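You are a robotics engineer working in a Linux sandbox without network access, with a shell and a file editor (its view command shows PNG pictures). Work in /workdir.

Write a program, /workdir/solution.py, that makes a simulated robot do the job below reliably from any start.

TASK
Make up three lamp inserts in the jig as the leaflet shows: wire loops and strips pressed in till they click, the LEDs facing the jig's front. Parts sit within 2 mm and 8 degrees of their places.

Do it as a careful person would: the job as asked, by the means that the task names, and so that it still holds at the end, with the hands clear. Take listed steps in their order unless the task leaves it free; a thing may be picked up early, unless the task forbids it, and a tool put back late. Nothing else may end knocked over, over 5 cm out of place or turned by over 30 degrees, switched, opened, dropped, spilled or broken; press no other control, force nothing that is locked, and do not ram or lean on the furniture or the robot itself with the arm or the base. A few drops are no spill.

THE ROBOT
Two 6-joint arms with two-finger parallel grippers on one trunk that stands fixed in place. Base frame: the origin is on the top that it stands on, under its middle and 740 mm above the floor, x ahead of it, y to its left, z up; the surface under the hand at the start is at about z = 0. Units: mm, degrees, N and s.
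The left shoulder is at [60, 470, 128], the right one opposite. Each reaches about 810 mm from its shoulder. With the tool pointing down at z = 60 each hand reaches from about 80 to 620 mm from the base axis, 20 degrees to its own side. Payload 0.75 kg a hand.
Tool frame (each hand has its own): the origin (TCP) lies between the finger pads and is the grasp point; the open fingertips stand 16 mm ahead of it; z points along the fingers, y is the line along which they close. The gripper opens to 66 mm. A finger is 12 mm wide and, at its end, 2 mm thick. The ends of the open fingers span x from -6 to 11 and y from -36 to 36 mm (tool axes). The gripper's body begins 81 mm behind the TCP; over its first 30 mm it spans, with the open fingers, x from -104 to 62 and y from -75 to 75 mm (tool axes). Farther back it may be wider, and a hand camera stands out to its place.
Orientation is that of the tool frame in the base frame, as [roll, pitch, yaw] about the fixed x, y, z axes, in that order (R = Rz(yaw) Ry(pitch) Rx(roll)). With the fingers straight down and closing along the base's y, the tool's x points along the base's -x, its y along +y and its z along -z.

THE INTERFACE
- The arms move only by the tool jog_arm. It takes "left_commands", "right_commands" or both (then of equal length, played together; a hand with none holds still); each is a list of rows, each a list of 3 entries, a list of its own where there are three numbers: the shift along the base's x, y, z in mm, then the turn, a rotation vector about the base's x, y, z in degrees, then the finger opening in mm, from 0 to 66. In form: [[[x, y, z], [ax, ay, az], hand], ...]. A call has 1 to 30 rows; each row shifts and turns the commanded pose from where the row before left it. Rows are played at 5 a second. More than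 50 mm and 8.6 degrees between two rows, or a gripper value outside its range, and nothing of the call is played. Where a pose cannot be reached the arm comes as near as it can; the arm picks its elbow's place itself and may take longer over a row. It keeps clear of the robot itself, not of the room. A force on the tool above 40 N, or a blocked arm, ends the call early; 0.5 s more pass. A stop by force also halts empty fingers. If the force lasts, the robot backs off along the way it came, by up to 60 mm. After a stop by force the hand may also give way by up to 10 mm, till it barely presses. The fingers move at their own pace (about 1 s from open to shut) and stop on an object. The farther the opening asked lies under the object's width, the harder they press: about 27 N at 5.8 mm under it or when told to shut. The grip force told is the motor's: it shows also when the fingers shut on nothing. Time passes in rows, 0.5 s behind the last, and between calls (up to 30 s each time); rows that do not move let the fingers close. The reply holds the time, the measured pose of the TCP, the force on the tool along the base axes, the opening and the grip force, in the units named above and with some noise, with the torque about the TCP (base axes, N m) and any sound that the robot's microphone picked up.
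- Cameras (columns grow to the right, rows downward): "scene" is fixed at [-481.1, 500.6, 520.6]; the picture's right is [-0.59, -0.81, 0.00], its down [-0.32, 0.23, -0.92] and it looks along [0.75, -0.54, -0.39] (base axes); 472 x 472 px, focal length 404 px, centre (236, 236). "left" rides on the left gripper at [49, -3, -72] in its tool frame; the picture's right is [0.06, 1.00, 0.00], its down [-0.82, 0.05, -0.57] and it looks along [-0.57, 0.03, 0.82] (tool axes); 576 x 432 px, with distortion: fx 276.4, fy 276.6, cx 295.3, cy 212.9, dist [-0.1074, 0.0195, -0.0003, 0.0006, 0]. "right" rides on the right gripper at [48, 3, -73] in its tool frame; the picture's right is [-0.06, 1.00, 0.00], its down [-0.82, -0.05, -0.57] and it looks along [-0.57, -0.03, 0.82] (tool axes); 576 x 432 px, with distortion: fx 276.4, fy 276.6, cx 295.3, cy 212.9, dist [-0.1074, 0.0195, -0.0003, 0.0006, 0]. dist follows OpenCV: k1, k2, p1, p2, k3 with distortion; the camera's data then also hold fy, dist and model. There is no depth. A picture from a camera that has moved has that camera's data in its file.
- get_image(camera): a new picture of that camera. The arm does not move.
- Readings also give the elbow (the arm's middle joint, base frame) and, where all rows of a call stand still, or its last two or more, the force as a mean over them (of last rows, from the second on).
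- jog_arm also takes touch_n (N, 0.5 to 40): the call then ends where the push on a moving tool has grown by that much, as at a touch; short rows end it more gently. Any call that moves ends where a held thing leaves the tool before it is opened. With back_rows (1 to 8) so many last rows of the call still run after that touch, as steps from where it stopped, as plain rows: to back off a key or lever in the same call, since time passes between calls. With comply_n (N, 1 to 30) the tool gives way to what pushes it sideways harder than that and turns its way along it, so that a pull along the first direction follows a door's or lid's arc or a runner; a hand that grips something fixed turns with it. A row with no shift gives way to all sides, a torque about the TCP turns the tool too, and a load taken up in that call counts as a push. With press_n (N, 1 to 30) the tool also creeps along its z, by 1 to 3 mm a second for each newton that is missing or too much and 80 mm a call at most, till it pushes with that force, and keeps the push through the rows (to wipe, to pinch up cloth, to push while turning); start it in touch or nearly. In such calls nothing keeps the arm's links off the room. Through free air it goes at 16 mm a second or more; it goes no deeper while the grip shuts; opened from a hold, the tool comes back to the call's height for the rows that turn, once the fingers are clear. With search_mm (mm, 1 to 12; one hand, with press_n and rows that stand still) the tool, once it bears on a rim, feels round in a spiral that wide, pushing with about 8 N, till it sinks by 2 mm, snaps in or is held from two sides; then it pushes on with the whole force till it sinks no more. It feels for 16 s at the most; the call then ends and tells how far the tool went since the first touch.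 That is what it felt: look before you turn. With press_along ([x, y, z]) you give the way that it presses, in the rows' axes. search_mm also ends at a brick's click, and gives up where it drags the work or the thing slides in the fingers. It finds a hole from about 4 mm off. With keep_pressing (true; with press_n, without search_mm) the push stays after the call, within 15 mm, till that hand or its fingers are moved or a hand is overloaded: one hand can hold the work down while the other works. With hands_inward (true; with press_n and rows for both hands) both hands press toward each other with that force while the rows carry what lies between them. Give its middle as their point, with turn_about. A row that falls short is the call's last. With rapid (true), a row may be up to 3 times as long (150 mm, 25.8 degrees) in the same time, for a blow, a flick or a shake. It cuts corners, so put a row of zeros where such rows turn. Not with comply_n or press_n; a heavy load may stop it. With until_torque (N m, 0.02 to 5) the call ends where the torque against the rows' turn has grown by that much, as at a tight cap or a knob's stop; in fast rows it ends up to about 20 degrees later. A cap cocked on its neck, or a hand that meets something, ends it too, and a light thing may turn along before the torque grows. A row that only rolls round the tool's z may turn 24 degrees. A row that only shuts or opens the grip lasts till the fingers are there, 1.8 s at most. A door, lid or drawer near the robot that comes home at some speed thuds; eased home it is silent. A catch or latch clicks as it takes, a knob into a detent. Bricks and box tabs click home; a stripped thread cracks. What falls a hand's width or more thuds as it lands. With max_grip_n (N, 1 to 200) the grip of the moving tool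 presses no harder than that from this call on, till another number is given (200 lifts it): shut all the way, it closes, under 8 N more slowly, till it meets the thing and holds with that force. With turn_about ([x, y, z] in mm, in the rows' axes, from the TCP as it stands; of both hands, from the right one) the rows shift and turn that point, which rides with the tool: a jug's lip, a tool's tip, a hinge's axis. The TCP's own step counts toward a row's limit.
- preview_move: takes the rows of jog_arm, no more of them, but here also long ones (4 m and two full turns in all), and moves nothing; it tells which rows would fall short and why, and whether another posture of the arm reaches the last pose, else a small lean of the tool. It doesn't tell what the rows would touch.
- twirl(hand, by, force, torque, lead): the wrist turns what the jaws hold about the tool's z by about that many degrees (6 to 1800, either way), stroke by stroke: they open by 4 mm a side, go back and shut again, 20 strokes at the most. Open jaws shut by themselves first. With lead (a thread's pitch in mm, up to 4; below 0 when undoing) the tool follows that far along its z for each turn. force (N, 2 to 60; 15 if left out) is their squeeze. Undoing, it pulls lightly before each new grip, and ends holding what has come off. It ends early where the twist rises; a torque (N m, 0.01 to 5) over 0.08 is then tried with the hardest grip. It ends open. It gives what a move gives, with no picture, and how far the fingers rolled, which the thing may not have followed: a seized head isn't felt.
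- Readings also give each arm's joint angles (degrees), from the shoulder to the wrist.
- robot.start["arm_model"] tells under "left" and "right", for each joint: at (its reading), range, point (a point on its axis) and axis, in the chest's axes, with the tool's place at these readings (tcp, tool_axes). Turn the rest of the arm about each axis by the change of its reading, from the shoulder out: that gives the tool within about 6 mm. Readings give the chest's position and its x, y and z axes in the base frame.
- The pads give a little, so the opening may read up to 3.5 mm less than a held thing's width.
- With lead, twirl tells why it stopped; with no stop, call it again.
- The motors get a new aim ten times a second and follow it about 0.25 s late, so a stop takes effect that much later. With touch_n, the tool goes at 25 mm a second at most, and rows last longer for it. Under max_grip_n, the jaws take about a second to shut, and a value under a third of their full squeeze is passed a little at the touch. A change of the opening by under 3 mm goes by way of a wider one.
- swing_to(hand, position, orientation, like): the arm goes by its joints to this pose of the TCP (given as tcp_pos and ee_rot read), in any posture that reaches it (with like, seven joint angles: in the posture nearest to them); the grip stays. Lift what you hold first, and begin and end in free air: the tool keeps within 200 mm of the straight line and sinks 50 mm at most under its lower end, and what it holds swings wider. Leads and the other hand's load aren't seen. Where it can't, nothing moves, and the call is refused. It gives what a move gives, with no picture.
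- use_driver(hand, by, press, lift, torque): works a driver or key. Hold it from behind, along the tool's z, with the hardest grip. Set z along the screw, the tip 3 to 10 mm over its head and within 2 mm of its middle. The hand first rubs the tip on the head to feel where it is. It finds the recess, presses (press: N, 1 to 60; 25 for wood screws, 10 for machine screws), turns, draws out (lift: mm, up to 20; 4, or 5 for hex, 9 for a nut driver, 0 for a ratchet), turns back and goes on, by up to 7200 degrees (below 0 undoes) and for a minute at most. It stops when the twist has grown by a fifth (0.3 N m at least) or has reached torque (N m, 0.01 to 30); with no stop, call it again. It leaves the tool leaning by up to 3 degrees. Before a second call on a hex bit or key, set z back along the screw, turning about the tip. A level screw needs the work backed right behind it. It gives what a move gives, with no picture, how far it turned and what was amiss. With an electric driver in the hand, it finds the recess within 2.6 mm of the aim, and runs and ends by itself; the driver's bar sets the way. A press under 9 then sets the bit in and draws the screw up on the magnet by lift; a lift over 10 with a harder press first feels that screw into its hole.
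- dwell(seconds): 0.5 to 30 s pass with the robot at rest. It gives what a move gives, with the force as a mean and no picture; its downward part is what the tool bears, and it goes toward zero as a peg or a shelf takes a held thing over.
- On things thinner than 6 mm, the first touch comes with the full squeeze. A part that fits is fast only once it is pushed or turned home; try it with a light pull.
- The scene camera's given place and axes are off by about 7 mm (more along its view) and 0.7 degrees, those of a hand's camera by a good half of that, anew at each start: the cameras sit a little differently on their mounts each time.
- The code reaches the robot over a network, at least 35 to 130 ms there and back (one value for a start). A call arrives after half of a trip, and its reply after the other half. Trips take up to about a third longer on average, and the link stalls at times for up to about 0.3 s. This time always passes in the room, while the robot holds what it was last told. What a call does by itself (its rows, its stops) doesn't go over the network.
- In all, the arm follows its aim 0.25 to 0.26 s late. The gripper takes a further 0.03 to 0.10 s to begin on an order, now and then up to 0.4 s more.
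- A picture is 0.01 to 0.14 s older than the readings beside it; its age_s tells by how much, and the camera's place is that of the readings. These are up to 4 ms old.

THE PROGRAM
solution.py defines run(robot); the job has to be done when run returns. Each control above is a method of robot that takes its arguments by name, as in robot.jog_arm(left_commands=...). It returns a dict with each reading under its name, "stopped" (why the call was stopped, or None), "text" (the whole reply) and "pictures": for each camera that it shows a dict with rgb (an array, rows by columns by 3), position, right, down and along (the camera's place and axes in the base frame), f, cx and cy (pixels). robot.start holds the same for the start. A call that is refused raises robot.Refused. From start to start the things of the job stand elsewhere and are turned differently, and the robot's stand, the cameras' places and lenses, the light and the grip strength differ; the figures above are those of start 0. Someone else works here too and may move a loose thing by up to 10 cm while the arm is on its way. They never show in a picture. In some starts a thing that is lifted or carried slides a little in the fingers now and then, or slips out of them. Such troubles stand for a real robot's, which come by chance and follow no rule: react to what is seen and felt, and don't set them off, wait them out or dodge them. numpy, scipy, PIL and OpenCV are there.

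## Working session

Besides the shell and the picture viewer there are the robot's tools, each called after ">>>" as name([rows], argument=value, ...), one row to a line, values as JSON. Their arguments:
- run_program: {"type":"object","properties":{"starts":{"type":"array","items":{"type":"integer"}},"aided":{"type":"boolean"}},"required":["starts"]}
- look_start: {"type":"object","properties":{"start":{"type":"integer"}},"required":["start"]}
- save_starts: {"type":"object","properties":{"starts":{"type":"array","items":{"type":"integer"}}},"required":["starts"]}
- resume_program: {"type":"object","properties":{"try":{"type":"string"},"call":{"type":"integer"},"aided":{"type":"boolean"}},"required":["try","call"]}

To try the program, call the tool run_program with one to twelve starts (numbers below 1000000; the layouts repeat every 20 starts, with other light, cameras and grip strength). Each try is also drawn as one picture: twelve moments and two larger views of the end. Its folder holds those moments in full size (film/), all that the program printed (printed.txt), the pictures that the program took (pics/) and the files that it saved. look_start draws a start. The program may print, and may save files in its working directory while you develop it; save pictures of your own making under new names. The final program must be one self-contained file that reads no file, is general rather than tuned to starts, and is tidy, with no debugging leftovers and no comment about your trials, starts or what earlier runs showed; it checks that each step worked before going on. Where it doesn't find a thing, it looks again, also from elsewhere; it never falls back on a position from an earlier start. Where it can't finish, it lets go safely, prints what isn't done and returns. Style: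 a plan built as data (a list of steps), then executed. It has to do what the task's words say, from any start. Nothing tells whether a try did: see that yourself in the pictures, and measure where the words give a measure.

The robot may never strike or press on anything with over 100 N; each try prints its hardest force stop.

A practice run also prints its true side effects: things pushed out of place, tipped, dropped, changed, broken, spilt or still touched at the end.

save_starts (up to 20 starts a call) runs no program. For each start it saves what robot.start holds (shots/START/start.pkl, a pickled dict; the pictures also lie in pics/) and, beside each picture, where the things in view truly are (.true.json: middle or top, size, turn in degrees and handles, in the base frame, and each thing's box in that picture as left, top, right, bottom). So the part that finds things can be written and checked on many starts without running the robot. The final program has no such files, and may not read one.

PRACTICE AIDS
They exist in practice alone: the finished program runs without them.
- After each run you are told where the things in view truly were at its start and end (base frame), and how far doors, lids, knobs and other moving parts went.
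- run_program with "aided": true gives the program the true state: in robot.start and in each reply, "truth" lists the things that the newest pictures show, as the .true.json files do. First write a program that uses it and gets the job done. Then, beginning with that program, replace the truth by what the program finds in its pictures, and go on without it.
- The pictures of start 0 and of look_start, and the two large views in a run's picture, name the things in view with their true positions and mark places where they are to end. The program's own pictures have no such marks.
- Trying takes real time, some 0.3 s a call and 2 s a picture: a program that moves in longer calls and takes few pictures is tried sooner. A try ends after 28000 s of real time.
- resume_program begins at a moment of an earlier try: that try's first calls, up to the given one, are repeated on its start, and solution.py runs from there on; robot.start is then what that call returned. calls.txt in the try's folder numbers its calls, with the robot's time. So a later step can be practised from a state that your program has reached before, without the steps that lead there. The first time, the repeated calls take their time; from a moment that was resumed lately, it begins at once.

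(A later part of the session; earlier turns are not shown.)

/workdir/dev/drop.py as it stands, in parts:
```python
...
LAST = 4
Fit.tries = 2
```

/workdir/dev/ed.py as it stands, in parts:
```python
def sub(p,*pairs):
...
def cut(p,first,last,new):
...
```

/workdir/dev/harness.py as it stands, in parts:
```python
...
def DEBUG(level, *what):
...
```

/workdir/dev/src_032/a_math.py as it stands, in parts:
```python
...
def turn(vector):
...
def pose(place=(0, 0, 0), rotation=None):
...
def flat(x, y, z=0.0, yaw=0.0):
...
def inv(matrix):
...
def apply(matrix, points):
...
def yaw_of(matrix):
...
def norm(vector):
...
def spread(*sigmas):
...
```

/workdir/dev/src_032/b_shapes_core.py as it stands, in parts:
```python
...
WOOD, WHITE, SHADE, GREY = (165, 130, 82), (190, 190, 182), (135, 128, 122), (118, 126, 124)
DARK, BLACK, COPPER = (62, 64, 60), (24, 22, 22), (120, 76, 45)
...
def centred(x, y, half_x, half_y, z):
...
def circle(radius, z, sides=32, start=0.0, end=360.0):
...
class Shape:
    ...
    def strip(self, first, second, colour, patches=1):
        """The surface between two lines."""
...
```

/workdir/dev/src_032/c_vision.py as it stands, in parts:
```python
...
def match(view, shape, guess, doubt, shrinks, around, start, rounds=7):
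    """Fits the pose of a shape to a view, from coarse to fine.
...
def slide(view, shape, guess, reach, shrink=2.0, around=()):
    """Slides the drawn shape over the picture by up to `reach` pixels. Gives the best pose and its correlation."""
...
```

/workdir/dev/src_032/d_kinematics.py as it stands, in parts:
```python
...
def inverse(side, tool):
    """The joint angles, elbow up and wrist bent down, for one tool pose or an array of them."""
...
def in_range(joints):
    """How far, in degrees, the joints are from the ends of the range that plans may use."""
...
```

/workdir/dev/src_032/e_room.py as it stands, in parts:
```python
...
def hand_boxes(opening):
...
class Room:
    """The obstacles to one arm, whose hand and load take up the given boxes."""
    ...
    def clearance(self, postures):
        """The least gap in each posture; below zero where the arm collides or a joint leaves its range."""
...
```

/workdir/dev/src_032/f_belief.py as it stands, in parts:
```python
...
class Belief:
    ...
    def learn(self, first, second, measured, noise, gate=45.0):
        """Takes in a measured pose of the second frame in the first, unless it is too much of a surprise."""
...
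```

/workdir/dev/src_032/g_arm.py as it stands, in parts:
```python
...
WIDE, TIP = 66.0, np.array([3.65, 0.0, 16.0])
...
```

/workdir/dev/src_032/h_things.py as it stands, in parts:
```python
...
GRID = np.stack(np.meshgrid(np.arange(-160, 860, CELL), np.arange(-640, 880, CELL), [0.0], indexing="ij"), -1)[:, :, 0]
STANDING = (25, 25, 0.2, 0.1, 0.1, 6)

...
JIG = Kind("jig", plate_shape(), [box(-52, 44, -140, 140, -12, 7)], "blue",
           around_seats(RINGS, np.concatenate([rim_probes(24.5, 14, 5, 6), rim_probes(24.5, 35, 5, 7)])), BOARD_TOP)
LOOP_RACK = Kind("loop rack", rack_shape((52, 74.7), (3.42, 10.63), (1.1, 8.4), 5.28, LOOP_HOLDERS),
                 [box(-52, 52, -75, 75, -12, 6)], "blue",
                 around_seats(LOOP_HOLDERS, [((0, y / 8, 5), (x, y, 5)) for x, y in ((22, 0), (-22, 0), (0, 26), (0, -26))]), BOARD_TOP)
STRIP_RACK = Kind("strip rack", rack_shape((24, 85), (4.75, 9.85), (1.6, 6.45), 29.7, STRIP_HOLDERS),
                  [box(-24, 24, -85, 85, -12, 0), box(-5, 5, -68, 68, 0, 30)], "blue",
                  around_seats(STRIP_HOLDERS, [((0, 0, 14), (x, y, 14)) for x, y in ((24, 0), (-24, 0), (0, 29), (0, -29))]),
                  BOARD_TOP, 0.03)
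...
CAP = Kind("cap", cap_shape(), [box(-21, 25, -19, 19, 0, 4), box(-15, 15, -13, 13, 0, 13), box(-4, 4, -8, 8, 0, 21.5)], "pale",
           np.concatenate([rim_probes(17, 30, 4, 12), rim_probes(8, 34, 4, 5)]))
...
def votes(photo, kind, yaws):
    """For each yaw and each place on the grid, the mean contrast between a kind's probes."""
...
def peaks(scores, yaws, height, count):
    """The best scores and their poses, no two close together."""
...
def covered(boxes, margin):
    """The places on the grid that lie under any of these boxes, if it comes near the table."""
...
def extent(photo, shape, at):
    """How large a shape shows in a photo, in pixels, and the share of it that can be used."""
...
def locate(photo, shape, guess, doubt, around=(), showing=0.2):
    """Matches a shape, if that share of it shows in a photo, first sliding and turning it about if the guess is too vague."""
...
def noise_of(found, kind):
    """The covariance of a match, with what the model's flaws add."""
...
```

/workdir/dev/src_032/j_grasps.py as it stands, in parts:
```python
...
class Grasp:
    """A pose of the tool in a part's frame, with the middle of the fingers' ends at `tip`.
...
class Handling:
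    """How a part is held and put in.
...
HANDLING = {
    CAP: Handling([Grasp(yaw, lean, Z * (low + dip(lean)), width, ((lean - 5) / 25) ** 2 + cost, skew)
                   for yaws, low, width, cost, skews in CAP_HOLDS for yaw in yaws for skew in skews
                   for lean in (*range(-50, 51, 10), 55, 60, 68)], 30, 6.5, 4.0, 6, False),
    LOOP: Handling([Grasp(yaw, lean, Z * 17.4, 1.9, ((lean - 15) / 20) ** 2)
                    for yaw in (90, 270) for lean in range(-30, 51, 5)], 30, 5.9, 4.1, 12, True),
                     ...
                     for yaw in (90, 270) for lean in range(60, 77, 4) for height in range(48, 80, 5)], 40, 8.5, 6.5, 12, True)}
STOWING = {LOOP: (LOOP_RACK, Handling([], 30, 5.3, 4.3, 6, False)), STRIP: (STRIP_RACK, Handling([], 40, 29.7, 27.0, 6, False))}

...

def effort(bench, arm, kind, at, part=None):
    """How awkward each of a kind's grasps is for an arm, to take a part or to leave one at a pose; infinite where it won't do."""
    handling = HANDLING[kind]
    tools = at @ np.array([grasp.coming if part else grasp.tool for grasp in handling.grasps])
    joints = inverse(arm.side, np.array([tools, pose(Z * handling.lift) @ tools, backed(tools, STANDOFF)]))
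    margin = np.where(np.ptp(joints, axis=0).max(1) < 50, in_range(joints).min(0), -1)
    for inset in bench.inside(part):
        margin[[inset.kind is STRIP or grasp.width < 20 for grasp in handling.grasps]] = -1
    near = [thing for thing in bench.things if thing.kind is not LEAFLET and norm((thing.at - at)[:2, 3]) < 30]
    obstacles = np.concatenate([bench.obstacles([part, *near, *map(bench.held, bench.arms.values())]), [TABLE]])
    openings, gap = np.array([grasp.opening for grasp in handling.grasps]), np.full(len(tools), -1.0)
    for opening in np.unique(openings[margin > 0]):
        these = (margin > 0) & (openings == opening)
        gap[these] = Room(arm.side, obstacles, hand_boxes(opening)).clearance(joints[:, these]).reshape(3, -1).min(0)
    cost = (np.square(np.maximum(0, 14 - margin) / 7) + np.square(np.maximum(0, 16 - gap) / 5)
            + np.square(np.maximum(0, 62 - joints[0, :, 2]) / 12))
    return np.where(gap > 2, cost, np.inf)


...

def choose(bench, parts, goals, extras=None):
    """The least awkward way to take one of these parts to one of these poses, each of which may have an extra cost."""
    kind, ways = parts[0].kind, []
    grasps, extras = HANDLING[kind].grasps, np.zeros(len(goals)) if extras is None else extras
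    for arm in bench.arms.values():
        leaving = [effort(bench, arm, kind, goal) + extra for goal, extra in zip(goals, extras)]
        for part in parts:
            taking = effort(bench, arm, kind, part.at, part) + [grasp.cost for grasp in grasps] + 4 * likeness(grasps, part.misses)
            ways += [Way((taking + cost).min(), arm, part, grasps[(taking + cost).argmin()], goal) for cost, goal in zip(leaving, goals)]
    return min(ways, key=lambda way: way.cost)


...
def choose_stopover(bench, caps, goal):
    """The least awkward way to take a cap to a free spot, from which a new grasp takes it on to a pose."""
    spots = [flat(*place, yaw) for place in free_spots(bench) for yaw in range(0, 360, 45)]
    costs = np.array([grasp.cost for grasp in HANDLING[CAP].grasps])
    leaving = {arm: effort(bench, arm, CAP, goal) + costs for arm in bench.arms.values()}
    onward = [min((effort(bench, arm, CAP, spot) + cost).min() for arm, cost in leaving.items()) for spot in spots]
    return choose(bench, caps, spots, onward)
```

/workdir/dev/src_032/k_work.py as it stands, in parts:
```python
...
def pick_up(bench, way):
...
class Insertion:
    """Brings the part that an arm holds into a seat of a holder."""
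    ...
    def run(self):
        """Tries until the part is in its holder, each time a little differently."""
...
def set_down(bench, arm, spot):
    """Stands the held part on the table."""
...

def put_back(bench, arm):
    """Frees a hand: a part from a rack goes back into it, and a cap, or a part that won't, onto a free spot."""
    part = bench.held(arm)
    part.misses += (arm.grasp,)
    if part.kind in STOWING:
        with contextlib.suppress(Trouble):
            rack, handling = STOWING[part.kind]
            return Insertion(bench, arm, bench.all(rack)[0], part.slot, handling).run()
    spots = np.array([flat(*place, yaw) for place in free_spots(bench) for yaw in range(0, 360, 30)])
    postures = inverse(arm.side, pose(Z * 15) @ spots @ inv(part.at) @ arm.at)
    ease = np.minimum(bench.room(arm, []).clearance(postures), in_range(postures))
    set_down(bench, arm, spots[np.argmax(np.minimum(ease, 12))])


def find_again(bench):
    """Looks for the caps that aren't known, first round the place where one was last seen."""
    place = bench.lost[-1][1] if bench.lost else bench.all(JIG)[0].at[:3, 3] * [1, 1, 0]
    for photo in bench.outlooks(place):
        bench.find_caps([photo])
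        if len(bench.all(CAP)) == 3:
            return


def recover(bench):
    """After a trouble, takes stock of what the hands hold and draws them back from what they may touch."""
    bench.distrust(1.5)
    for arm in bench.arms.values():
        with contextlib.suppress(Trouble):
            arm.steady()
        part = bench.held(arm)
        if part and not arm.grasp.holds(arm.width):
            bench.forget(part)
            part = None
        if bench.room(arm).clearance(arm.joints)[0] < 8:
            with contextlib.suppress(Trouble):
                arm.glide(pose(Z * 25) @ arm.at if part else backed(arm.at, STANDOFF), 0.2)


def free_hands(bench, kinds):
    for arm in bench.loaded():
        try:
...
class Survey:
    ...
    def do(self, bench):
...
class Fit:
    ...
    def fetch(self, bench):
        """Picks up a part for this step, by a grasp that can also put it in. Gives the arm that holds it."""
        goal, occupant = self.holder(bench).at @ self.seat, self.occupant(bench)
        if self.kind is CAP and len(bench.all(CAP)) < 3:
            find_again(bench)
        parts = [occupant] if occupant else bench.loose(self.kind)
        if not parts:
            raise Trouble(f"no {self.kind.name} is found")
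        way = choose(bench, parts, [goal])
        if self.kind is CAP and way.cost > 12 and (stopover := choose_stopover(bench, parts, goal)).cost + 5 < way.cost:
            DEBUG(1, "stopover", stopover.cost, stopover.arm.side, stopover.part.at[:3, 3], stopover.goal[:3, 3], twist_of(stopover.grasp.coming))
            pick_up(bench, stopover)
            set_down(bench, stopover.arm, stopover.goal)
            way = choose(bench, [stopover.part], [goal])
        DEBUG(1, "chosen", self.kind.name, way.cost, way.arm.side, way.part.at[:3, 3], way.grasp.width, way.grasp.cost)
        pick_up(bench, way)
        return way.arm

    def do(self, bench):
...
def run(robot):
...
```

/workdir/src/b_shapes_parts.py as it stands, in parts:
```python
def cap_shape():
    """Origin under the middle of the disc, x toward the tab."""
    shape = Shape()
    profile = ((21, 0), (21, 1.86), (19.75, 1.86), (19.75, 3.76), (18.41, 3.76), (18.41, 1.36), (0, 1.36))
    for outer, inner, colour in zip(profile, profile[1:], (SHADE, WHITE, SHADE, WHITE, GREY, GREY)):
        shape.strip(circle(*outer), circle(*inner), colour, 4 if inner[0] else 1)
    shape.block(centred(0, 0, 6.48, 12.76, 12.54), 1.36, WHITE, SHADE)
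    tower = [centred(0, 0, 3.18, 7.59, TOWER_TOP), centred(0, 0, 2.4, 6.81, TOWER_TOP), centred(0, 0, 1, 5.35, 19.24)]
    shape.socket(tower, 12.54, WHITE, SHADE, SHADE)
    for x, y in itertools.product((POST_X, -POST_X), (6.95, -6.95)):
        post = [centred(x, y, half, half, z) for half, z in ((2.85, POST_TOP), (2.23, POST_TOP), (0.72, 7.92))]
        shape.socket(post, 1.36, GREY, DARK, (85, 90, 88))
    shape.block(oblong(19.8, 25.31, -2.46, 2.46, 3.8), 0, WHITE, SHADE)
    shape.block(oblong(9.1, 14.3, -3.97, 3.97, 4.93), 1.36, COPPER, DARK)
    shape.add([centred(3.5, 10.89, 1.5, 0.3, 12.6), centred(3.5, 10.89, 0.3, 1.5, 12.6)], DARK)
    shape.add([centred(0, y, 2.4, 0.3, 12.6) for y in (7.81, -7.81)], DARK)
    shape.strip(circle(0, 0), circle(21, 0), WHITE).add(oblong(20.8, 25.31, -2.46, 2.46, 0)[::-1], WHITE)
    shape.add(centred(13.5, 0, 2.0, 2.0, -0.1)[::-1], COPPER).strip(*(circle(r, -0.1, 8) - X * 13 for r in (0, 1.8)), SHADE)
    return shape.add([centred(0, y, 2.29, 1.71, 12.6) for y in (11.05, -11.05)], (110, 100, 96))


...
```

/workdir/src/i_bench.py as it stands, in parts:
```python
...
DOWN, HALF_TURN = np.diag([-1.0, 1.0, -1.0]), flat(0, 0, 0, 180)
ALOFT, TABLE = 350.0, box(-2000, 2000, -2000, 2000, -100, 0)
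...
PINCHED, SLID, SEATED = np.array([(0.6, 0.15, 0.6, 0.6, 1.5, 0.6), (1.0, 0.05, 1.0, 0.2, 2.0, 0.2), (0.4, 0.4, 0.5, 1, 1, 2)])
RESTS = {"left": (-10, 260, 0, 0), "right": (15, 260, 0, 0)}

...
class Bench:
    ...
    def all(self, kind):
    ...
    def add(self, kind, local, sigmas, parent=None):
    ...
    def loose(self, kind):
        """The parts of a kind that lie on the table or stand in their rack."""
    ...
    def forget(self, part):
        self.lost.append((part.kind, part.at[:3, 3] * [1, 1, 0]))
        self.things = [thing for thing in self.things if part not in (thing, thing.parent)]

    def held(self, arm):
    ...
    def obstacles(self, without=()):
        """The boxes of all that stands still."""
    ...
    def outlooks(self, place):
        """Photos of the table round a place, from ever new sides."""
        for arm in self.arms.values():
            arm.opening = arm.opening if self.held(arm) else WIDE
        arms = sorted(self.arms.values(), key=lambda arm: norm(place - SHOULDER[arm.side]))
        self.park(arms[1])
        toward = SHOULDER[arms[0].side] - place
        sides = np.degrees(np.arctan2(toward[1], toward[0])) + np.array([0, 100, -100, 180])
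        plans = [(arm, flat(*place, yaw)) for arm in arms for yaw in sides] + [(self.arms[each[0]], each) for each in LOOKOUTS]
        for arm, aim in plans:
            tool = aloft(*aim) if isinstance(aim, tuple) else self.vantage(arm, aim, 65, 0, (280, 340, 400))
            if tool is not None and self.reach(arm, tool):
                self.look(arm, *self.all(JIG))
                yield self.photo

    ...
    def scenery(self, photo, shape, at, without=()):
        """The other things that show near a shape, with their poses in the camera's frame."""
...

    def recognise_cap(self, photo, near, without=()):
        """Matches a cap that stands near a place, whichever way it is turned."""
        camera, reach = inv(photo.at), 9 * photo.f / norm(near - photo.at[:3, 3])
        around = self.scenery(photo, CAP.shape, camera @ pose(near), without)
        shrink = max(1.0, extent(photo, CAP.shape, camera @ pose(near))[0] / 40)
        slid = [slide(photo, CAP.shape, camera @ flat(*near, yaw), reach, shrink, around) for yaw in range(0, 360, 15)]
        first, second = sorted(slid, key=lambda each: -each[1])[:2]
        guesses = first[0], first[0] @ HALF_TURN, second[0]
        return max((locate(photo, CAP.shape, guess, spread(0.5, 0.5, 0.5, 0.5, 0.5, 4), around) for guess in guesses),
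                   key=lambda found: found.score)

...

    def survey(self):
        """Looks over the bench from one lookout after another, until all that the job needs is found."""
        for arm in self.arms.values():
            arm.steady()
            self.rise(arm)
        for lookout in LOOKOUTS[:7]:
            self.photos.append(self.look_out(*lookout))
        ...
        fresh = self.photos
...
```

```bash
cd /workdir; cat > /tmp/e1.py <<'EOF'
exec(open('/workdir/dev/ed.py').read())
sub('src/b_shapes_parts.py',
 ('''    shape.add(centred(13.5, 0, 2.0, 2.0, -0.1)[::-1], COPPER).strip(*(circle(r, -0.1, 8) - X * 13 for r in (0, 1.8)), SHADE)
''','''    shape.add(centred(12.35, 0, 2.05, 3.0, -0.1)[::-1], (92, 70, 47))
    shape.strip(*(circle(radius, -0.1, 8) - (11.5, 4.8, 0) for radius in (0, 2.1)), SHADE)
'''))
cut('src/i_bench.py','    def recognise_cap','    def survey','''    def recognise_cap(self, photo, near):
        """Matches a cap that stands near a place, whichever way it is turned."""
        guesses, around = self.likely_poses(photo, near, [flat(0, 0, 0, yaw) for yaw in range(0, 360, 15)], 9, 40)
        return max((locate(photo, CAP.shape, guess, spread(0.5, 0.5, 0.5, 0.5, 0.5, 4), around)
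                    for guess in (*guesses[:2], guesses[0] @ HALF_TURN)), key=lambda found: found.score)

    def recognise_fallen_cap(self, photo, near):
        """Matches a cap that shows at a place on the table, however it lies and whatever it lies on."""
        sight = photo.at[:3, 3] - near
        guesses, around = self.likely_poses(photo, near + sight * 14 / sight[2], TUMBLED, 16, 32)
        fine = max(1.0, extent(photo, CAP.shape, guesses[0])[0] / 120)
        return max((match(photo, CAP.shape, guess, spread(5, 5, 5, 10, 10, 10), (2 * fine, fine), around, guess, 12)
                    for guess in (*guesses[:6], guesses[0] @ HALF_TURN)), key=lambda found: found.gain)

    def likely_poses(self, photo, near, poses, reach, pixels):
        """Slides a cap in each of these poses about a place, drawn that large. Gives them best first, and the scenery."""
        there = inv(photo.at) @ pose(near)
        around, shrink = self.scenery(photo, CAP.shape, there), max(1.0, extent(photo, CAP.shape, there)[0] / pixels)
        slid = [slide(photo, CAP.shape, there @ each, reach * photo.f / norm(there[:3, 3]), shrink, around) for each in poses]
        return [at for at, _ in sorted(slid, key=lambda each: -each[1])], around

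    def find_caps(self, photos, fallen=False):
        """Adds the caps that show in these photos and aren't known yet; fallen ones may lie on a fixture, or upside down."""
        taken = covered(self.obstacles([thing for thing in self.things if fallen and thing.kind in (JIG, LOOP_RACK, STRIP_RACK)]), 8)
        hints = [(score, at[:3, 3], photo) for photo in photos for score, at in peaks(votes(photo, CAP, [0]) * ~taken, [0], 0, 4)]
        hints.sort(key=lambda hint: norm(hint[1] - hint[2].at[:3, 3]) / max(hint[0], 0.01))
        for score, near, photo in hints:
            if score > 0.35 and len(self.all(CAP)) < 3 and all(norm((cap.at[:3, 3] - near)[:2]) > 35 for cap in self.all(CAP)):
                found = (self.recognise_fallen_cap if fallen else self.recognise_cap)(photo, near)
                at = photo.at @ found.at
                DEBUG(1, "cap", round(score, 2), round(found.score, 2), round(found.gain, 2), at[:3, 3], at[:3, 2], yaw_of(at))
                if min(found.score, found.gain + 0.08) > 0.68:
                    standing = not fallen or at[2, 2] > 0.99 and at[2, 3] < 7
                    cap = self.add(CAP, flat(*at[:2, 3], 0, yaw_of(at)), STANDING) if standing else self.add(CAP, at, LYING)
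                    self.belief.learn(photo, cap, found.at, noise_of(found, CAP))

''')
sub('src/i_bench.py',
 ('RESTS = {', '''# the ways in which a fallen cap comes to rest: flat, propped up on an edge, or on its tower
TUMBLED = [flat(0, 0, 0, yaw) @ pose(rotation=turn(turn(Z * way * 360 / ways) @ X * tilt)) @ pose(-4 * Z)
           for tilt, ways in ((0, 1), (20, 6), (135, 8), (160, 4)) for way in range(ways) for yaw in range(0, 360, 20)]
RESTS = {'''),
 ('+ np.array([0, 100, -100, 180])', '+ np.array([0, 100, -100, 180]) + 70 * max(len(self.lost) - 1, 0)'))
sub('src/h_things.py',('STANDING = (25, 25, 0.2, 0.1, 0.1, 6)','STANDING, LYING = (25, 25, 0.2, 0.1, 0.1, 6), (25, 25, 25, 10, 10, 10)'))
sub('src/j_grasps.py',
 ('''STOWING = {''','''# an overturned cap is held across its disc, from the side
BY_RIM = Handling([Grasp(yaw, lean, Z * 1.9 + turn(Z * yaw) @ turn(Y * -lean) @ Z * -4.5, 42.0, (abs(lean) - 60) / 8 + (lean < 0))
                   for side in (0, 180) for yaw in range(side - 60, side + 61, 10)
                   for lean in (*range(60, 141, 10), *range(-140, -59, 10))], 30, 6.5, 4.0, 6, False)
STOWING = {'''),
 ('''def effort(bench, arm, kind, at, part=None):
    """How awkward each of a kind's grasps is for an arm, to take a part or to leave one at a pose; infinite where it won't do."""
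    handling = HANDLING[kind]
''','''def effort(bench, arm, handling, at, part=None):
    """How awkward each grasp is for an arm, to take a part or to leave one at a pose; infinite where it won't do."""
'''),
 ('''def choose(bench, parts, goals, extras=None):''','''def choose(bench, parts, goals, extras=None, handling=None):'''),
 ('''    kind, ways = parts[0].kind, []
    grasps, extras = HANDLING[kind].grasps, np''','''    handling, ways = handling or HANDLING[parts[0].kind], []
    grasps, extras = handling.grasps, np'''),
 ('effort(bench, arm, kind, goal) + extra','effort(bench, arm, handling, goal) + extra'),
 ('effort(bench, arm, kind, part.at, part)','effort(bench, arm, handling, part.at, part)'),
 ('effort(bench, arm, CAP, goal)','effort(bench, arm, HANDLING[CAP], goal)'),
 ('effort(bench, arm, CAP, spot)','effort(bench, arm, HANDLING[CAP], spot)'))
cut('src/k_work.py','def put_back','def recover','''def put_back(bench, arm):
    """Frees a hand: a part from a rack goes back into it, and a cap, or a part that won't, onto a free spot.

    If the grasp doesn't let a cap stand, it is left tipped so little that it settles on its base.
    """
    part = bench.held(arm)
    part.misses += (arm.grasp,)
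    if part.kind in STOWING:
        with contextlib.suppress(Trouble):
            rack, handling = STOWING[part.kind]
            return Insertion(bench, arm, bench.all(rack)[0], part.slot, handling).run()
    tool = inv(part.at) @ arm.at
    spots, tips = zip(*((flat(*place, yaw) @ pose(Z * 22 * abs(np.sin(np.radians(tip))), turn(tool[:3, 1] * tip)), abs(tip))
                        for place in free_spots(bench) for yaw in range(0, 360, 30) for tip in range(-50, 51, 10)))
    postures = inverse(arm.side, pose(Z * 12) @ spots @ tool)
    room = Room(arm.side, [*bench.obstacles([part]), TABLE], hand_boxes(arm.grasp.opening))
    ease = np.minimum(np.minimum(room.clearance(postures) - 4, in_range(postures)), 12) - np.array(tips) / 10
    DEBUG(1, "put back", tips[ease.argmax()], ease.max(), spots[ease.argmax()][:3, 3])
    set_down(bench, arm, spots[ease.argmax()])


def find_again(bench):
    """Looks for the caps that aren't known, first round the place where one was last seen."""
    place = bench.lost[-1] if bench.lost else bench.all(JIG)[0].at[:3, 3] * [1, 1, 0]
    for photo in bench.outlooks(place):
        bench.find_caps([photo], fallen=True)
        if len(bench.all(CAP)) == 3:
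            return


def next_caps(bench):
    """The caps from which to choose. One that has fallen onto the jig comes first, and an overturned one is set upright."""
    if len(bench.all(CAP)) < 3:
        find_again(bench)
    jig = inv(bench.all(JIG)[0].at)
    caps = [cap for cap in bench.loose(CAP) if (np.abs((jig @ cap.at)[:2, 3]) < (62, 150)).all()] or bench.loose(CAP)
    if caps and all(cap.at[2, 2] < 0.5 for cap in caps):
        way = choose(bench, caps[:1], [caps[0].at], handling=BY_RIM)
        DEBUG(1, "turning over", way.cost, way.arm.side, caps[0].at[:3, 2], way.grasp.tool[:3, 2], (caps[0].at @ way.grasp.tool)[:3, 2])
        pick_up(bench, way)
        put_back(bench, way.arm)
    return caps


''')
sub('src/k_work.py',('''        if self.kind is CAP and len(bench.all(CAP)) < 3:
            find_again(bench)
        parts = [occupant] if occupant else bench.loose(self.kind)
''','''        parts = [occupant] if occupant else next_caps(bench) if self.kind is CAP else bench.loose(self.kind)
'''))
sub('src/i_bench.py',('self.lost.append((part.kind, part.at[:3, 3] * [1, 1, 0]))','self.lost.append(part.at[:3, 3] * [1, 1, 0])'))
EOF
python3 /tmp/e1.py; grep -n "lost" src/*.py; sed -i 's/^Fit.tries = 2/Fit.tries = 8/' dev/drop.py; dev/exp.sh drop.py 0; python3 -c "
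exec(open('dev/lib.py').read())
print(len(BY_RIM.grasps), len(TUMBLED))
g=[g for g in BY_RIM.grasps][3]; print(g.tool, apply(g.tool,TIP))"
```

```text
src/i_bench.py:40:        self.things, self.photos, self.lost, self.surveyed, self.daring = [], [], [], False, 0
src/i_bench.py:59:        self.lost.append(part.at[:3, 3] * [1, 1, 0])
src/i_bench.py:155:        sides = np.degrees(np.arctan2(toward[1], toward[0])) + np.array([0, 100, -100, 180]) + 70 * max(len(self.lost) - 1, 0)
src/k_work.py:19:    """Measures a part that is about to be taken. One that has left the table's spot is given up for lost."""
src/k_work.py:312:    place = bench.lost[-1] if bench.lost else bench.all(JIG)[0].at[:3, 3] * [1, 1, 0]
468 342
[[-0.    0.87  0.5  -5.75]
 [ 0.    0.5  -0.87  9.96]
 [-1.    0.   -0.    5.55]
 [ 0.    0.    0.    1.  ]] [ 2.25 -3.9   1.9 ]
```

>>> run_program(starts=[80,81,83,84,86,88])

```text
start 80: the program ran to its end; ended at 106 s after 46 calls; force stops 0; side effects: ins cap1 is still touched; picture: runs/034_start80/film.png
truly, at the start (base frame, mm): switch cap middle [193.0, 202.0, 11.0], turned -19.0 degrees; switch cap middle [97.0, 8.0, 11.0], turned 22.0 degrees; switch cap middle [232.0, 391.0, 11.0], turned -173.0 degrees; wire loop middle [239.0, -229.0, 24.0], turned -90.0 degrees; wire loop middle [239.0, -274.0, 24.0], turned -90.0 degrees; light strip middle [367.0, 348.0, 156.0], turned 180.0 degrees; wire loop middle [239.0, -319.0, 24.0], turned -90.0 degrees; wire loop middle [291.0, -229.0, 24.0], turned -90.0 degrees; light strip middle [367.0, 290.0, 156.0], turned -180.0 degrees; wire loop middle [291.0, -274.0, 24.0], turned -90.0 degrees; wire loop middle [291.0, -321.0, 24.0], turned -90.0 degrees; light strip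 middle [367.0, 232.0, 156.0], turned -180.0 degrees; led stick middle [357.0, -532.0, 44.0], turned -90.0 degrees; battery middle [313.0, -532.0, 35.0], turned -90.0 degrees; led stick middle [357.0, -580.0, 44.0], turned -90.0 degrees; battery middle [313.0, -580.0, 35.0], turned -90.0 degrees
truly, at the end (base frame, mm): switch cap middle [304.0, 431.0, 336.0], turned -34.0 degrees; switch cap middle [97.0, 8.0, 11.0], turned 22.0 degrees; switch cap middle [232.0, 391.0, 11.0], turned -173.0 degrees; wire loop middle [239.0, -229.0, 24.0], turned -90.0 degrees; wire loop middle [239.0, -274.0, 24.0], turned -90.0 degrees; light strip middle [367.0, 348.0, 156.0], turned 180.0 degrees; wire loop middle [239.0, -319.0, 24.0], turned -90.0 degrees; wire loop middle [291.0, -229.0, 24.0], turned -90.0 degrees; light strip middle [367.0, 290.0, 156.0], turned -180.0 degrees; wire loop middle [291.0, -274.0, 24.0], turned -90.0 degrees; wire loop middle [291.0, -321.0, 24.0], turned -90.0 degrees; light strip middle [367.0, 232.0, 156.0], turned -180.0 degrees; led stick middle [357.0, -532.0, 44.0], turned -90.0 degrees; battery middle [313.0, -532.0, 35.0], turned -90.0 degrees; led stick middle [357.0, -580.0, 44.0], turned -90.0 degrees; battery middle [313.0, -580.0, 35.0], turned -90.0 degrees
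[26] DROP from [257.92 -67.53  58.84] tilt 8.48 jig [265.09  -1.45]
cap in the right ring: dropped for practice
cap in the right ring: something is in the right hand's way
cap in the right ring: the left arm has no free way
cap in the right ring: the left arm has no free way
putting back: the left arm has no free way
cap in the right ring: the left arm has no free way
cap in the right ring: the left arm has no free way
putting back: the left arm has no free way
cap in the right ring: the left arm has no free way
cap in the right ring: the left arm has no free way
putting back: the left arm has no free way
cap in the left ring: the left arm has no free way
cap in the left ring: the left arm has no free way
putting back: the left arm has no free way
cap in the left ring: the left arm has no free way
cap in the left ring: the left arm has no free way
putting back: the left arm has no free way
cap in the left ring: the left arm has no free way
cap in the left ring: the left arm has no free way
putting back: the left arm has no free way
cap in the left ring: the left arm has no free way
cap in the left ring: the left arm has no free way
putting back: the left arm has no free way
cap in the middle ring: the left arm has no free way
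cap in the middle ring: the left arm has no free way
putting back: the left arm has no free way
cap in the middle ring: the left arm has no free way
cap in the middle ring: the left arm has no free way
putting back: the left arm has no free way
cap in the middle ring: the left arm has no free way
cap in the middle ring: the left arm has no free way
putting back: the left arm has no free way
cap in the middle ring: the left arm has no free way
cap in the middle ring: the left arm has no free way
putting back: the left arm has no free way
putting back: the left arm has no free way
Not done: cap in the right ring; cap in the left ring; cap in the middle ring; back loop in the left ring; front loop in the left ring; back loop in the middle ring; front loop in the middle ring; back loop in the right ring; front loop in the right ring; strip in the right ring; strip in the middle ring; strip in the left ring
calls 46 pics 13 wall 119 cpu 17

start 81: the program ran to its end; ended at 264 s after 159 calls; force stops 0; side effects: none; picture: runs/034_start81/film.png
truly, at the start (base frame, mm): switch cap middle [329.0, 74.0, 11.0], turned -2.0 degrees; switch cap middle [93.0, -14.0, 11.0], turned 83.0 degrees; switch cap middle [230.0, 325.0, 11.0], turned 64.0 degrees; wire loop middle [189.0, -179.0, 24.0], turned -90.0 degrees; wire loop middle [189.0, -224.0, 24.0], turned -90.0 degrees; light strip middle [317.0, 398.0, 156.0], turned 180.0 degrees; wire loop middle [189.0, -269.0, 24.0], turned -90.0 degrees; wire loop middle [241.0, -179.0, 24.0], turned -90.0 degrees; light strip middle [313.0, 336.0, 156.0], turned 180.0 degrees; wire loop middle [241.0, -224.0, 24.0], turned -90.0 degrees; wire loop middle [241.0, -271.0, 24.0], turned -90.0 degrees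; light strip middle [317.0, 282.0, 156.0], turned 180.0 degrees; insert leaflet middle [485.0, -47.0, 133.0], turned -94.0 degrees; led stick middle [307.0, -482.0, 44.0], turned -90.0 degrees; led stick middle [307.0, -530.0, 44.0], turned -90.0 degrees; battery middle [263.0, -482.0, 35.0], turned -90.0 degrees
truly, at the end (base frame, mm): switch cap middle [217.0, 140.0, 23.0], turned -179.0 degrees; switch cap middle [217.0, -40.0, 23.0], turned 179.0 degrees; switch cap middle [217.0, 50.0, 23.0], turned -179.0 degrees; wire loop middle [189.0, -179.0, 24.0], turned -90.0 degrees; wire loop middle [189.0, -224.0, 24.0], turned -90.0 degrees; light strip middle [317.0, 398.0, 156.0], turned 180.0 degrees; wire loop middle [189.0, -269.0, 24.0], turned -90.0 degrees; wire loop middle [241.0, -179.0, 24.0], turned -90.0 degrees; light strip middle [313.0, 336.0, 156.0], turned 180.0 degrees; wire loop middle [241.0, -224.0, 24.0], turned -90.0 degrees; wire loop middle [241.0, -271.0, 24.0], turned -90.0 degrees; light strip middle [317.0, 282.0, 156.0], turned 180.0 degrees; insert leaflet middle [485.0, -47.0, 133.0], turned -94.0 degrees; led stick middle [307.0, -482.0, 44.0], turned -90.0 degrees; battery middle [263.0, -482.0, 35.0], turned -90.0 degrees; led stick middle [307.0, -530.0, 44.0], turned -90.0 degrees
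[28] DROP from [262.89 -26.53  48.55] tilt 1.35 jig [222.07  54.62]
cap in the right ring: dropped for practice
[78] DROP from [280.46  37.7   75.69] tilt 1.05 jig [221.59  54.06]
cap in the left ring: dropped for practice
cap in the left ring: the cap isn't seen where it was
[116] DROP from [192.01 118.8   93.12] tilt 19.90 jig [220.91  54.17]
cap in the middle ring: dropped for practice
calls 159 pics 37 wall 271 cpu 37

start 83: the program ran to its end; ended at 197 s after 124 calls; force stops 0; side effects: none; picture: runs/034_start83/film.png
truly, at the start (base frame, mm): switch cap middle [165.0, 75.0, 11.0], turned -120.0 degrees; switch cap middle [156.0, 170.0, 11.0], turned 171.0 degrees; switch cap middle [182.0, 258.0, 11.0], turned -70.0 degrees; wire loop middle [239.0, -229.0, 24.0], turned -90.0 degrees; wire loop middle [239.0, -274.0, 24.0], turned -90.0 degrees; light strip middle [367.0, 348.0, 156.0], turned 180.0 degrees; wire loop middle [239.0, -319.0, 24.0], turned -90.0 degrees; wire loop middle [291.0, -229.0, 24.0], turned -90.0 degrees; light strip middle [367.0, 290.0, 156.0], turned -180.0 degrees; wire loop middle [291.0, -274.0, 24.0], turned -90.0 degrees; wire loop middle [291.0, -321.0, 24.0], turned -90.0 degrees; light strip middle [367.0, 232.0, 156.0], turned -180.0 degrees; led stick middle [357.0, -532.0, 44.0], turned -90.0 degrees; battery middle [313.0, -532.0, 35.0], turned -90.0 degrees; led stick middle [357.0, -580.0, 44.0], turned -90.0 degrees; white knob middle [220.0, -510.0, 8.0], turned -90.0 degrees
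truly, at the end (base frame, mm): switch cap middle [267.0, -90.0, 23.0], turned 180.0 degrees; switch cap middle [267.0, 0.0, 23.0], turned 180.0 degrees; switch cap middle [267.0, 90.0, 23.0], turned -179.0 degrees; wire loop middle [239.0, -229.0, 24.0], turned -90.0 degrees; wire loop middle [239.0, -274.0, 24.0], turned -90.0 degrees; light strip middle [367.0, 348.0, 156.0], turned 180.0 degrees; wire loop middle [239.0, -319.0, 24.0], turned -90.0 degrees; wire loop middle [291.0, -229.0, 24.0], turned -90.0 degrees; light strip middle [367.0, 290.0, 156.0], turned -180.0 degrees; wire loop middle [291.0, -274.0, 24.0], turned -90.0 degrees; wire loop middle [291.0, -321.0, 24.0], turned -90.0 degrees; light strip middle [367.0, 232.0, 156.0], turned -180.0 degrees; insert leaflet middle [462.0, -135.0, 133.0], turned -82.0 degrees; led stick middle [357.0, -532.0, 44.0], turned -90.0 degrees; battery middle [313.0, -532.0, 35.0], turned -90.0 degrees; led stick middle [357.0, -580.0, 44.0], turned -90.0 degrees
[30] DROP from [171.72  67.28  61.21] tilt 2.93 jig [268.8    1.39]
cap in the right ring: dropped for practice
[74] DROP from [254.82 130.75  55.27] tilt 5.79 jig [268.71   1.23]
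cap in the left ring: dropped for practice
calls 124 pics 28 wall 202 cpu 27

start 84: the program ran to its end; ended at 239 s after 119 calls; force stops 0; side effects: ins cap2 is still touched; picture: runs/034_start84/film.png
truly, at the start (base frame, mm): switch cap middle [346.0, 219.0, 11.0], turned 146.0 degrees; switch cap middle [241.0, 549.0, 11.0], turned 97.0 degrees; switch cap middle [140.0, 122.0, 11.0], turned -55.0 degrees; wire loop middle [239.0, -79.0, 24.0], turned -90.0 degrees; wire loop middle [239.0, -124.0, 24.0], turned -90.0 degrees; light strip middle [367.0, 498.0, 156.0], turned 180.0 degrees; wire loop middle [239.0, -169.0, 24.0], turned -90.0 degrees; wire loop middle [291.0, -79.0, 24.0], turned -90.0 degrees; light strip middle [367.0, 440.0, 156.0], turned 180.0 degrees; wire loop middle [291.0, -124.0, 24.0], turned -90.0 degrees; wire loop middle [291.0, -171.0, 24.0], turned -90.0 degrees; light strip middle [367.0, 382.0, 156.0], turned 180.0 degrees; insert leaflet middle [518.0, 5.0, 133.0], turned -98.0 degrees; led stick middle [357.0, -382.0, 44.0], turned -90.0 degrees; battery middle [313.0, -382.0, 35.0], turned -90.0 degrees; white knob middle [220.0, -360.0, 8.0], turned -90.0 degrees
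truly, at the end (base frame, mm): switch cap middle [267.0, 240.0, 23.0], turned -180.0 degrees; switch cap middle [638.0, 667.0, 39.0], turned 33.0 degrees; switch cap middle [267.0, 60.0, 23.0], turned 180.0 degrees; wire loop middle [239.0, -79.0, 24.0], turned -90.0 degrees; wire loop middle [239.0, -124.0, 24.0], turned -90.0 degrees; light strip middle [367.0, 498.0, 156.0], turned 180.0 degrees; wire loop middle [239.0, -169.0, 24.0], turned -90.0 degrees; wire loop middle [291.0, -79.0, 24.0], turned -90.0 degrees; light strip middle [367.0, 440.0, 156.0], turned 180.0 degrees; wire loop middle [291.0, -124.0, 24.0], turned -90.0 degrees; wire loop middle [291.0, -171.0, 24.0], turned -90.0 degrees; light strip middle [367.0, 382.0, 156.0], turned 180.0 degrees; led stick middle [357.0, -382.0, 44.0], turned -90.0 degrees; led stick middle [357.0, -430.0, 44.0], turned -90.0 degrees; led stick middle [357.0, -478.0, 44.0], turned -90.0 degrees; battery middle [313.0, -382.0, 35.0], turned -90.0 degrees
[28] DROP from [172.43  97.37  51.23] tilt 3.73 jig [270.69 148.94]
cap in the right ring: dropped for practice
[90] DROP from [392.84 472.47 408.95] tilt 54.53 jig [270.14 148.97]
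cap in the middle ring: dropped for practice
cap in the middle ring: the left arm can't go straight on
cap in the middle ring: the left arm has no free way
cap in the middle ring: the left arm has no free way
putting back: the left arm has no free way
cap in the middle ring: the left arm has no free way
cap in the middle ring: the left arm has no free way
putting back: the left arm has no free way
cap in the middle ring: the left arm has no free way
cap in the middle ring: the left arm has no free way
putting back: the left arm has no free way
calls 119 pics 33 wall 256 cpu 61

start 86: the program ran to its end; ended at 212 s after 124 calls; force stops 0; side effects: none; picture: runs/034_start86/film.png
truly, at the start (base frame, mm): switch cap middle [337.0, 358.0, 11.0], turned -159.0 degrees; wire loop middle [289.0, -179.0, 24.0], turned -90.0 degrees; wire loop middle [289.0, -224.0, 24.0], turned -90.0 degrees; light strip middle [417.0, 398.0, 156.0], turned 180.0 degrees; wire loop middle [289.0, -269.0, 24.0], turned -90.0 degrees; wire loop middle [341.0, -179.0, 24.0], turned -90.0 degrees; light strip middle [417.0, 340.0, 156.0], turned 180.0 degrees; wire loop middle [341.0, -224.0, 24.0], turned -90.0 degrees; wire loop middle [341.0, -271.0, 24.0], turned -90.0 degrees; light strip middle [417.0, 282.0, 156.0], turned 180.0 degrees; insert leaflet middle [553.0, 23.0, 133.0], turned -79.0 degrees; led stick middle [407.0, -482.0, 44.0], turned -90.0 degrees; battery middle [363.0, -482.0, 35.0], turned -90.0 degrees; led stick middle [407.0, -530.0, 44.0], turned -90.0 degrees; battery middle [363.0, -530.0, 35.0], turned -90.0 degrees; white knob middle [270.0, -460.0, 8.0], turned -90.0 degrees
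truly, at the end (base frame, mm): switch cap middle [317.0, 50.0, 23.0], turned 179.0 degrees; switch cap middle [317.0, 140.0, 23.0], turned 179.0 degrees; switch cap middle [317.0, -40.0, 23.0], turned -180.0 degrees; wire loop middle [289.0, -179.0, 24.0], turned -90.0 degrees; wire loop middle [289.0, -224.0, 24.0], turned -90.0 degrees; light strip middle [417.0, 398.0, 156.0], turned 180.0 degrees; wire loop middle [289.0, -269.0, 24.0], turned -90.0 degrees; wire loop middle [341.0, -179.0, 24.0], turned -90.0 degrees; light strip middle [417.0, 340.0, 156.0], turned 180.0 degrees; wire loop middle [341.0, -224.0, 24.0], turned -90.0 degrees; wire loop middle [341.0, -271.0, 24.0], turned -90.0 degrees; light strip middle [417.0, 282.0, 156.0], turned 180.0 degrees; insert leaflet middle [553.0, 23.0, 133.0], turned -79.0 degrees; led stick middle [407.0, -482.0, 44.0], turned -90.0 degrees; battery middle [363.0, -482.0, 35.0], turned -90.0 degrees; led stick middle [407.0, -530.0, 44.0], turned -90.0 degrees
[28] DROP from [262.8    6.85  75.34] tilt 1.75 jig [317.04  52.78]
cap in the right ring: dropped for practice
[90] DROP from [166.34 176.49  58.8 ] tilt 61.59 jig [316.83  52.91]
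cap in the middle ring: dropped for practice
calls 124 pics 29 wall 209 cpu 34

start 88: the program ran to its end; ended at 244 s after 157 calls; force stops 0; side effects: none; picture: runs/034_start88/film.png
truly, at the start (base frame, mm): switch cap middle [179.0, 67.0, 11.0], turned -101.0 degrees; switch cap middle [553.0, 399.0, 11.0], turned -70.0 degrees; switch cap middle [169.0, 142.0, 11.0], turned -160.0 degrees; wire loop middle [289.0, -129.0, 24.0], turned -90.0 degrees; wire loop middle [289.0, -174.0, 24.0], turned -90.0 degrees; light strip middle [417.0, 448.0, 156.0], turned 180.0 degrees; wire loop middle [289.0, -219.0, 24.0], turned -90.0 degrees; wire loop middle [341.0, -129.0, 24.0], turned -90.0 degrees; light strip middle [417.0, 390.0, 156.0], turned 180.0 degrees; wire loop middle [341.0, -174.0, 24.0], turned -90.0 degrees; wire loop middle [341.0, -221.0, 24.0], turned -90.0 degrees; light strip middle [417.0, 332.0, 156.0], turned 180.0 degrees; battery middle [363.0, -432.0, 35.0], turned -90.0 degrees; led stick middle [407.0, -432.0, 44.0], turned -90.0 degrees; insert leaflet middle [562.0, 72.0, 133.0], turned -92.0 degrees; white knob middle [270.0, -410.0, 8.0], turned -90.0 degrees
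truly, at the end (base frame, mm): switch cap middle [317.0, 10.0, 23.0], turned 180.0 degrees; switch cap middle [317.0, 100.0, 23.0], turned 180.0 degrees; switch cap middle [317.0, 190.0, 23.0], turned 179.0 degrees; wire loop middle [289.0, -129.0, 24.0], turned -90.0 degrees; wire loop middle [289.0, -174.0, 24.0], turned -90.0 degrees; light strip middle [417.0, 448.0, 156.0], turned 180.0 degrees; wire loop middle [289.0, -219.0, 24.0], turned -90.0 degrees; wire loop middle [341.0, -129.0, 24.0], turned -90.0 degrees; light strip middle [417.0, 390.0, 156.0], turned 180.0 degrees; wire loop middle [341.0, -174.0, 24.0], turned -90.0 degrees; wire loop middle [341.0, -221.0, 24.0], turned -90.0 degrees; light strip middle [417.0, 332.0, 156.0], turned 180.0 degrees; insert leaflet middle [562.0, 72.0, 133.0], turned -92.0 degrees; led stick middle [407.0, -432.0, 44.0], turned -90.0 degrees; battery middle [363.0, -432.0, 35.0], turned -90.0 degrees; led stick middle [407.0, -480.0, 44.0], turned -90.0 degrees
[26] DROP from [311.01 -30.63  67.3 ] tilt 6.33 jig [320.7  100.58]
cap in the right ring: dropped for practice
cap in the right ring: the cap's tab is on its other side
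[67] DROP from [335.39 142.26  63.33] tilt 5.40 jig [320.69 100.59]
cap in the left ring: dropped for practice
[106] DROP from [302.33  94.6   48.21] tilt 3.96 jig [320.92 100.63]
cap in the middle ring: dropped for practice
calls 157 pics 35 wall 239 cpu 34
```

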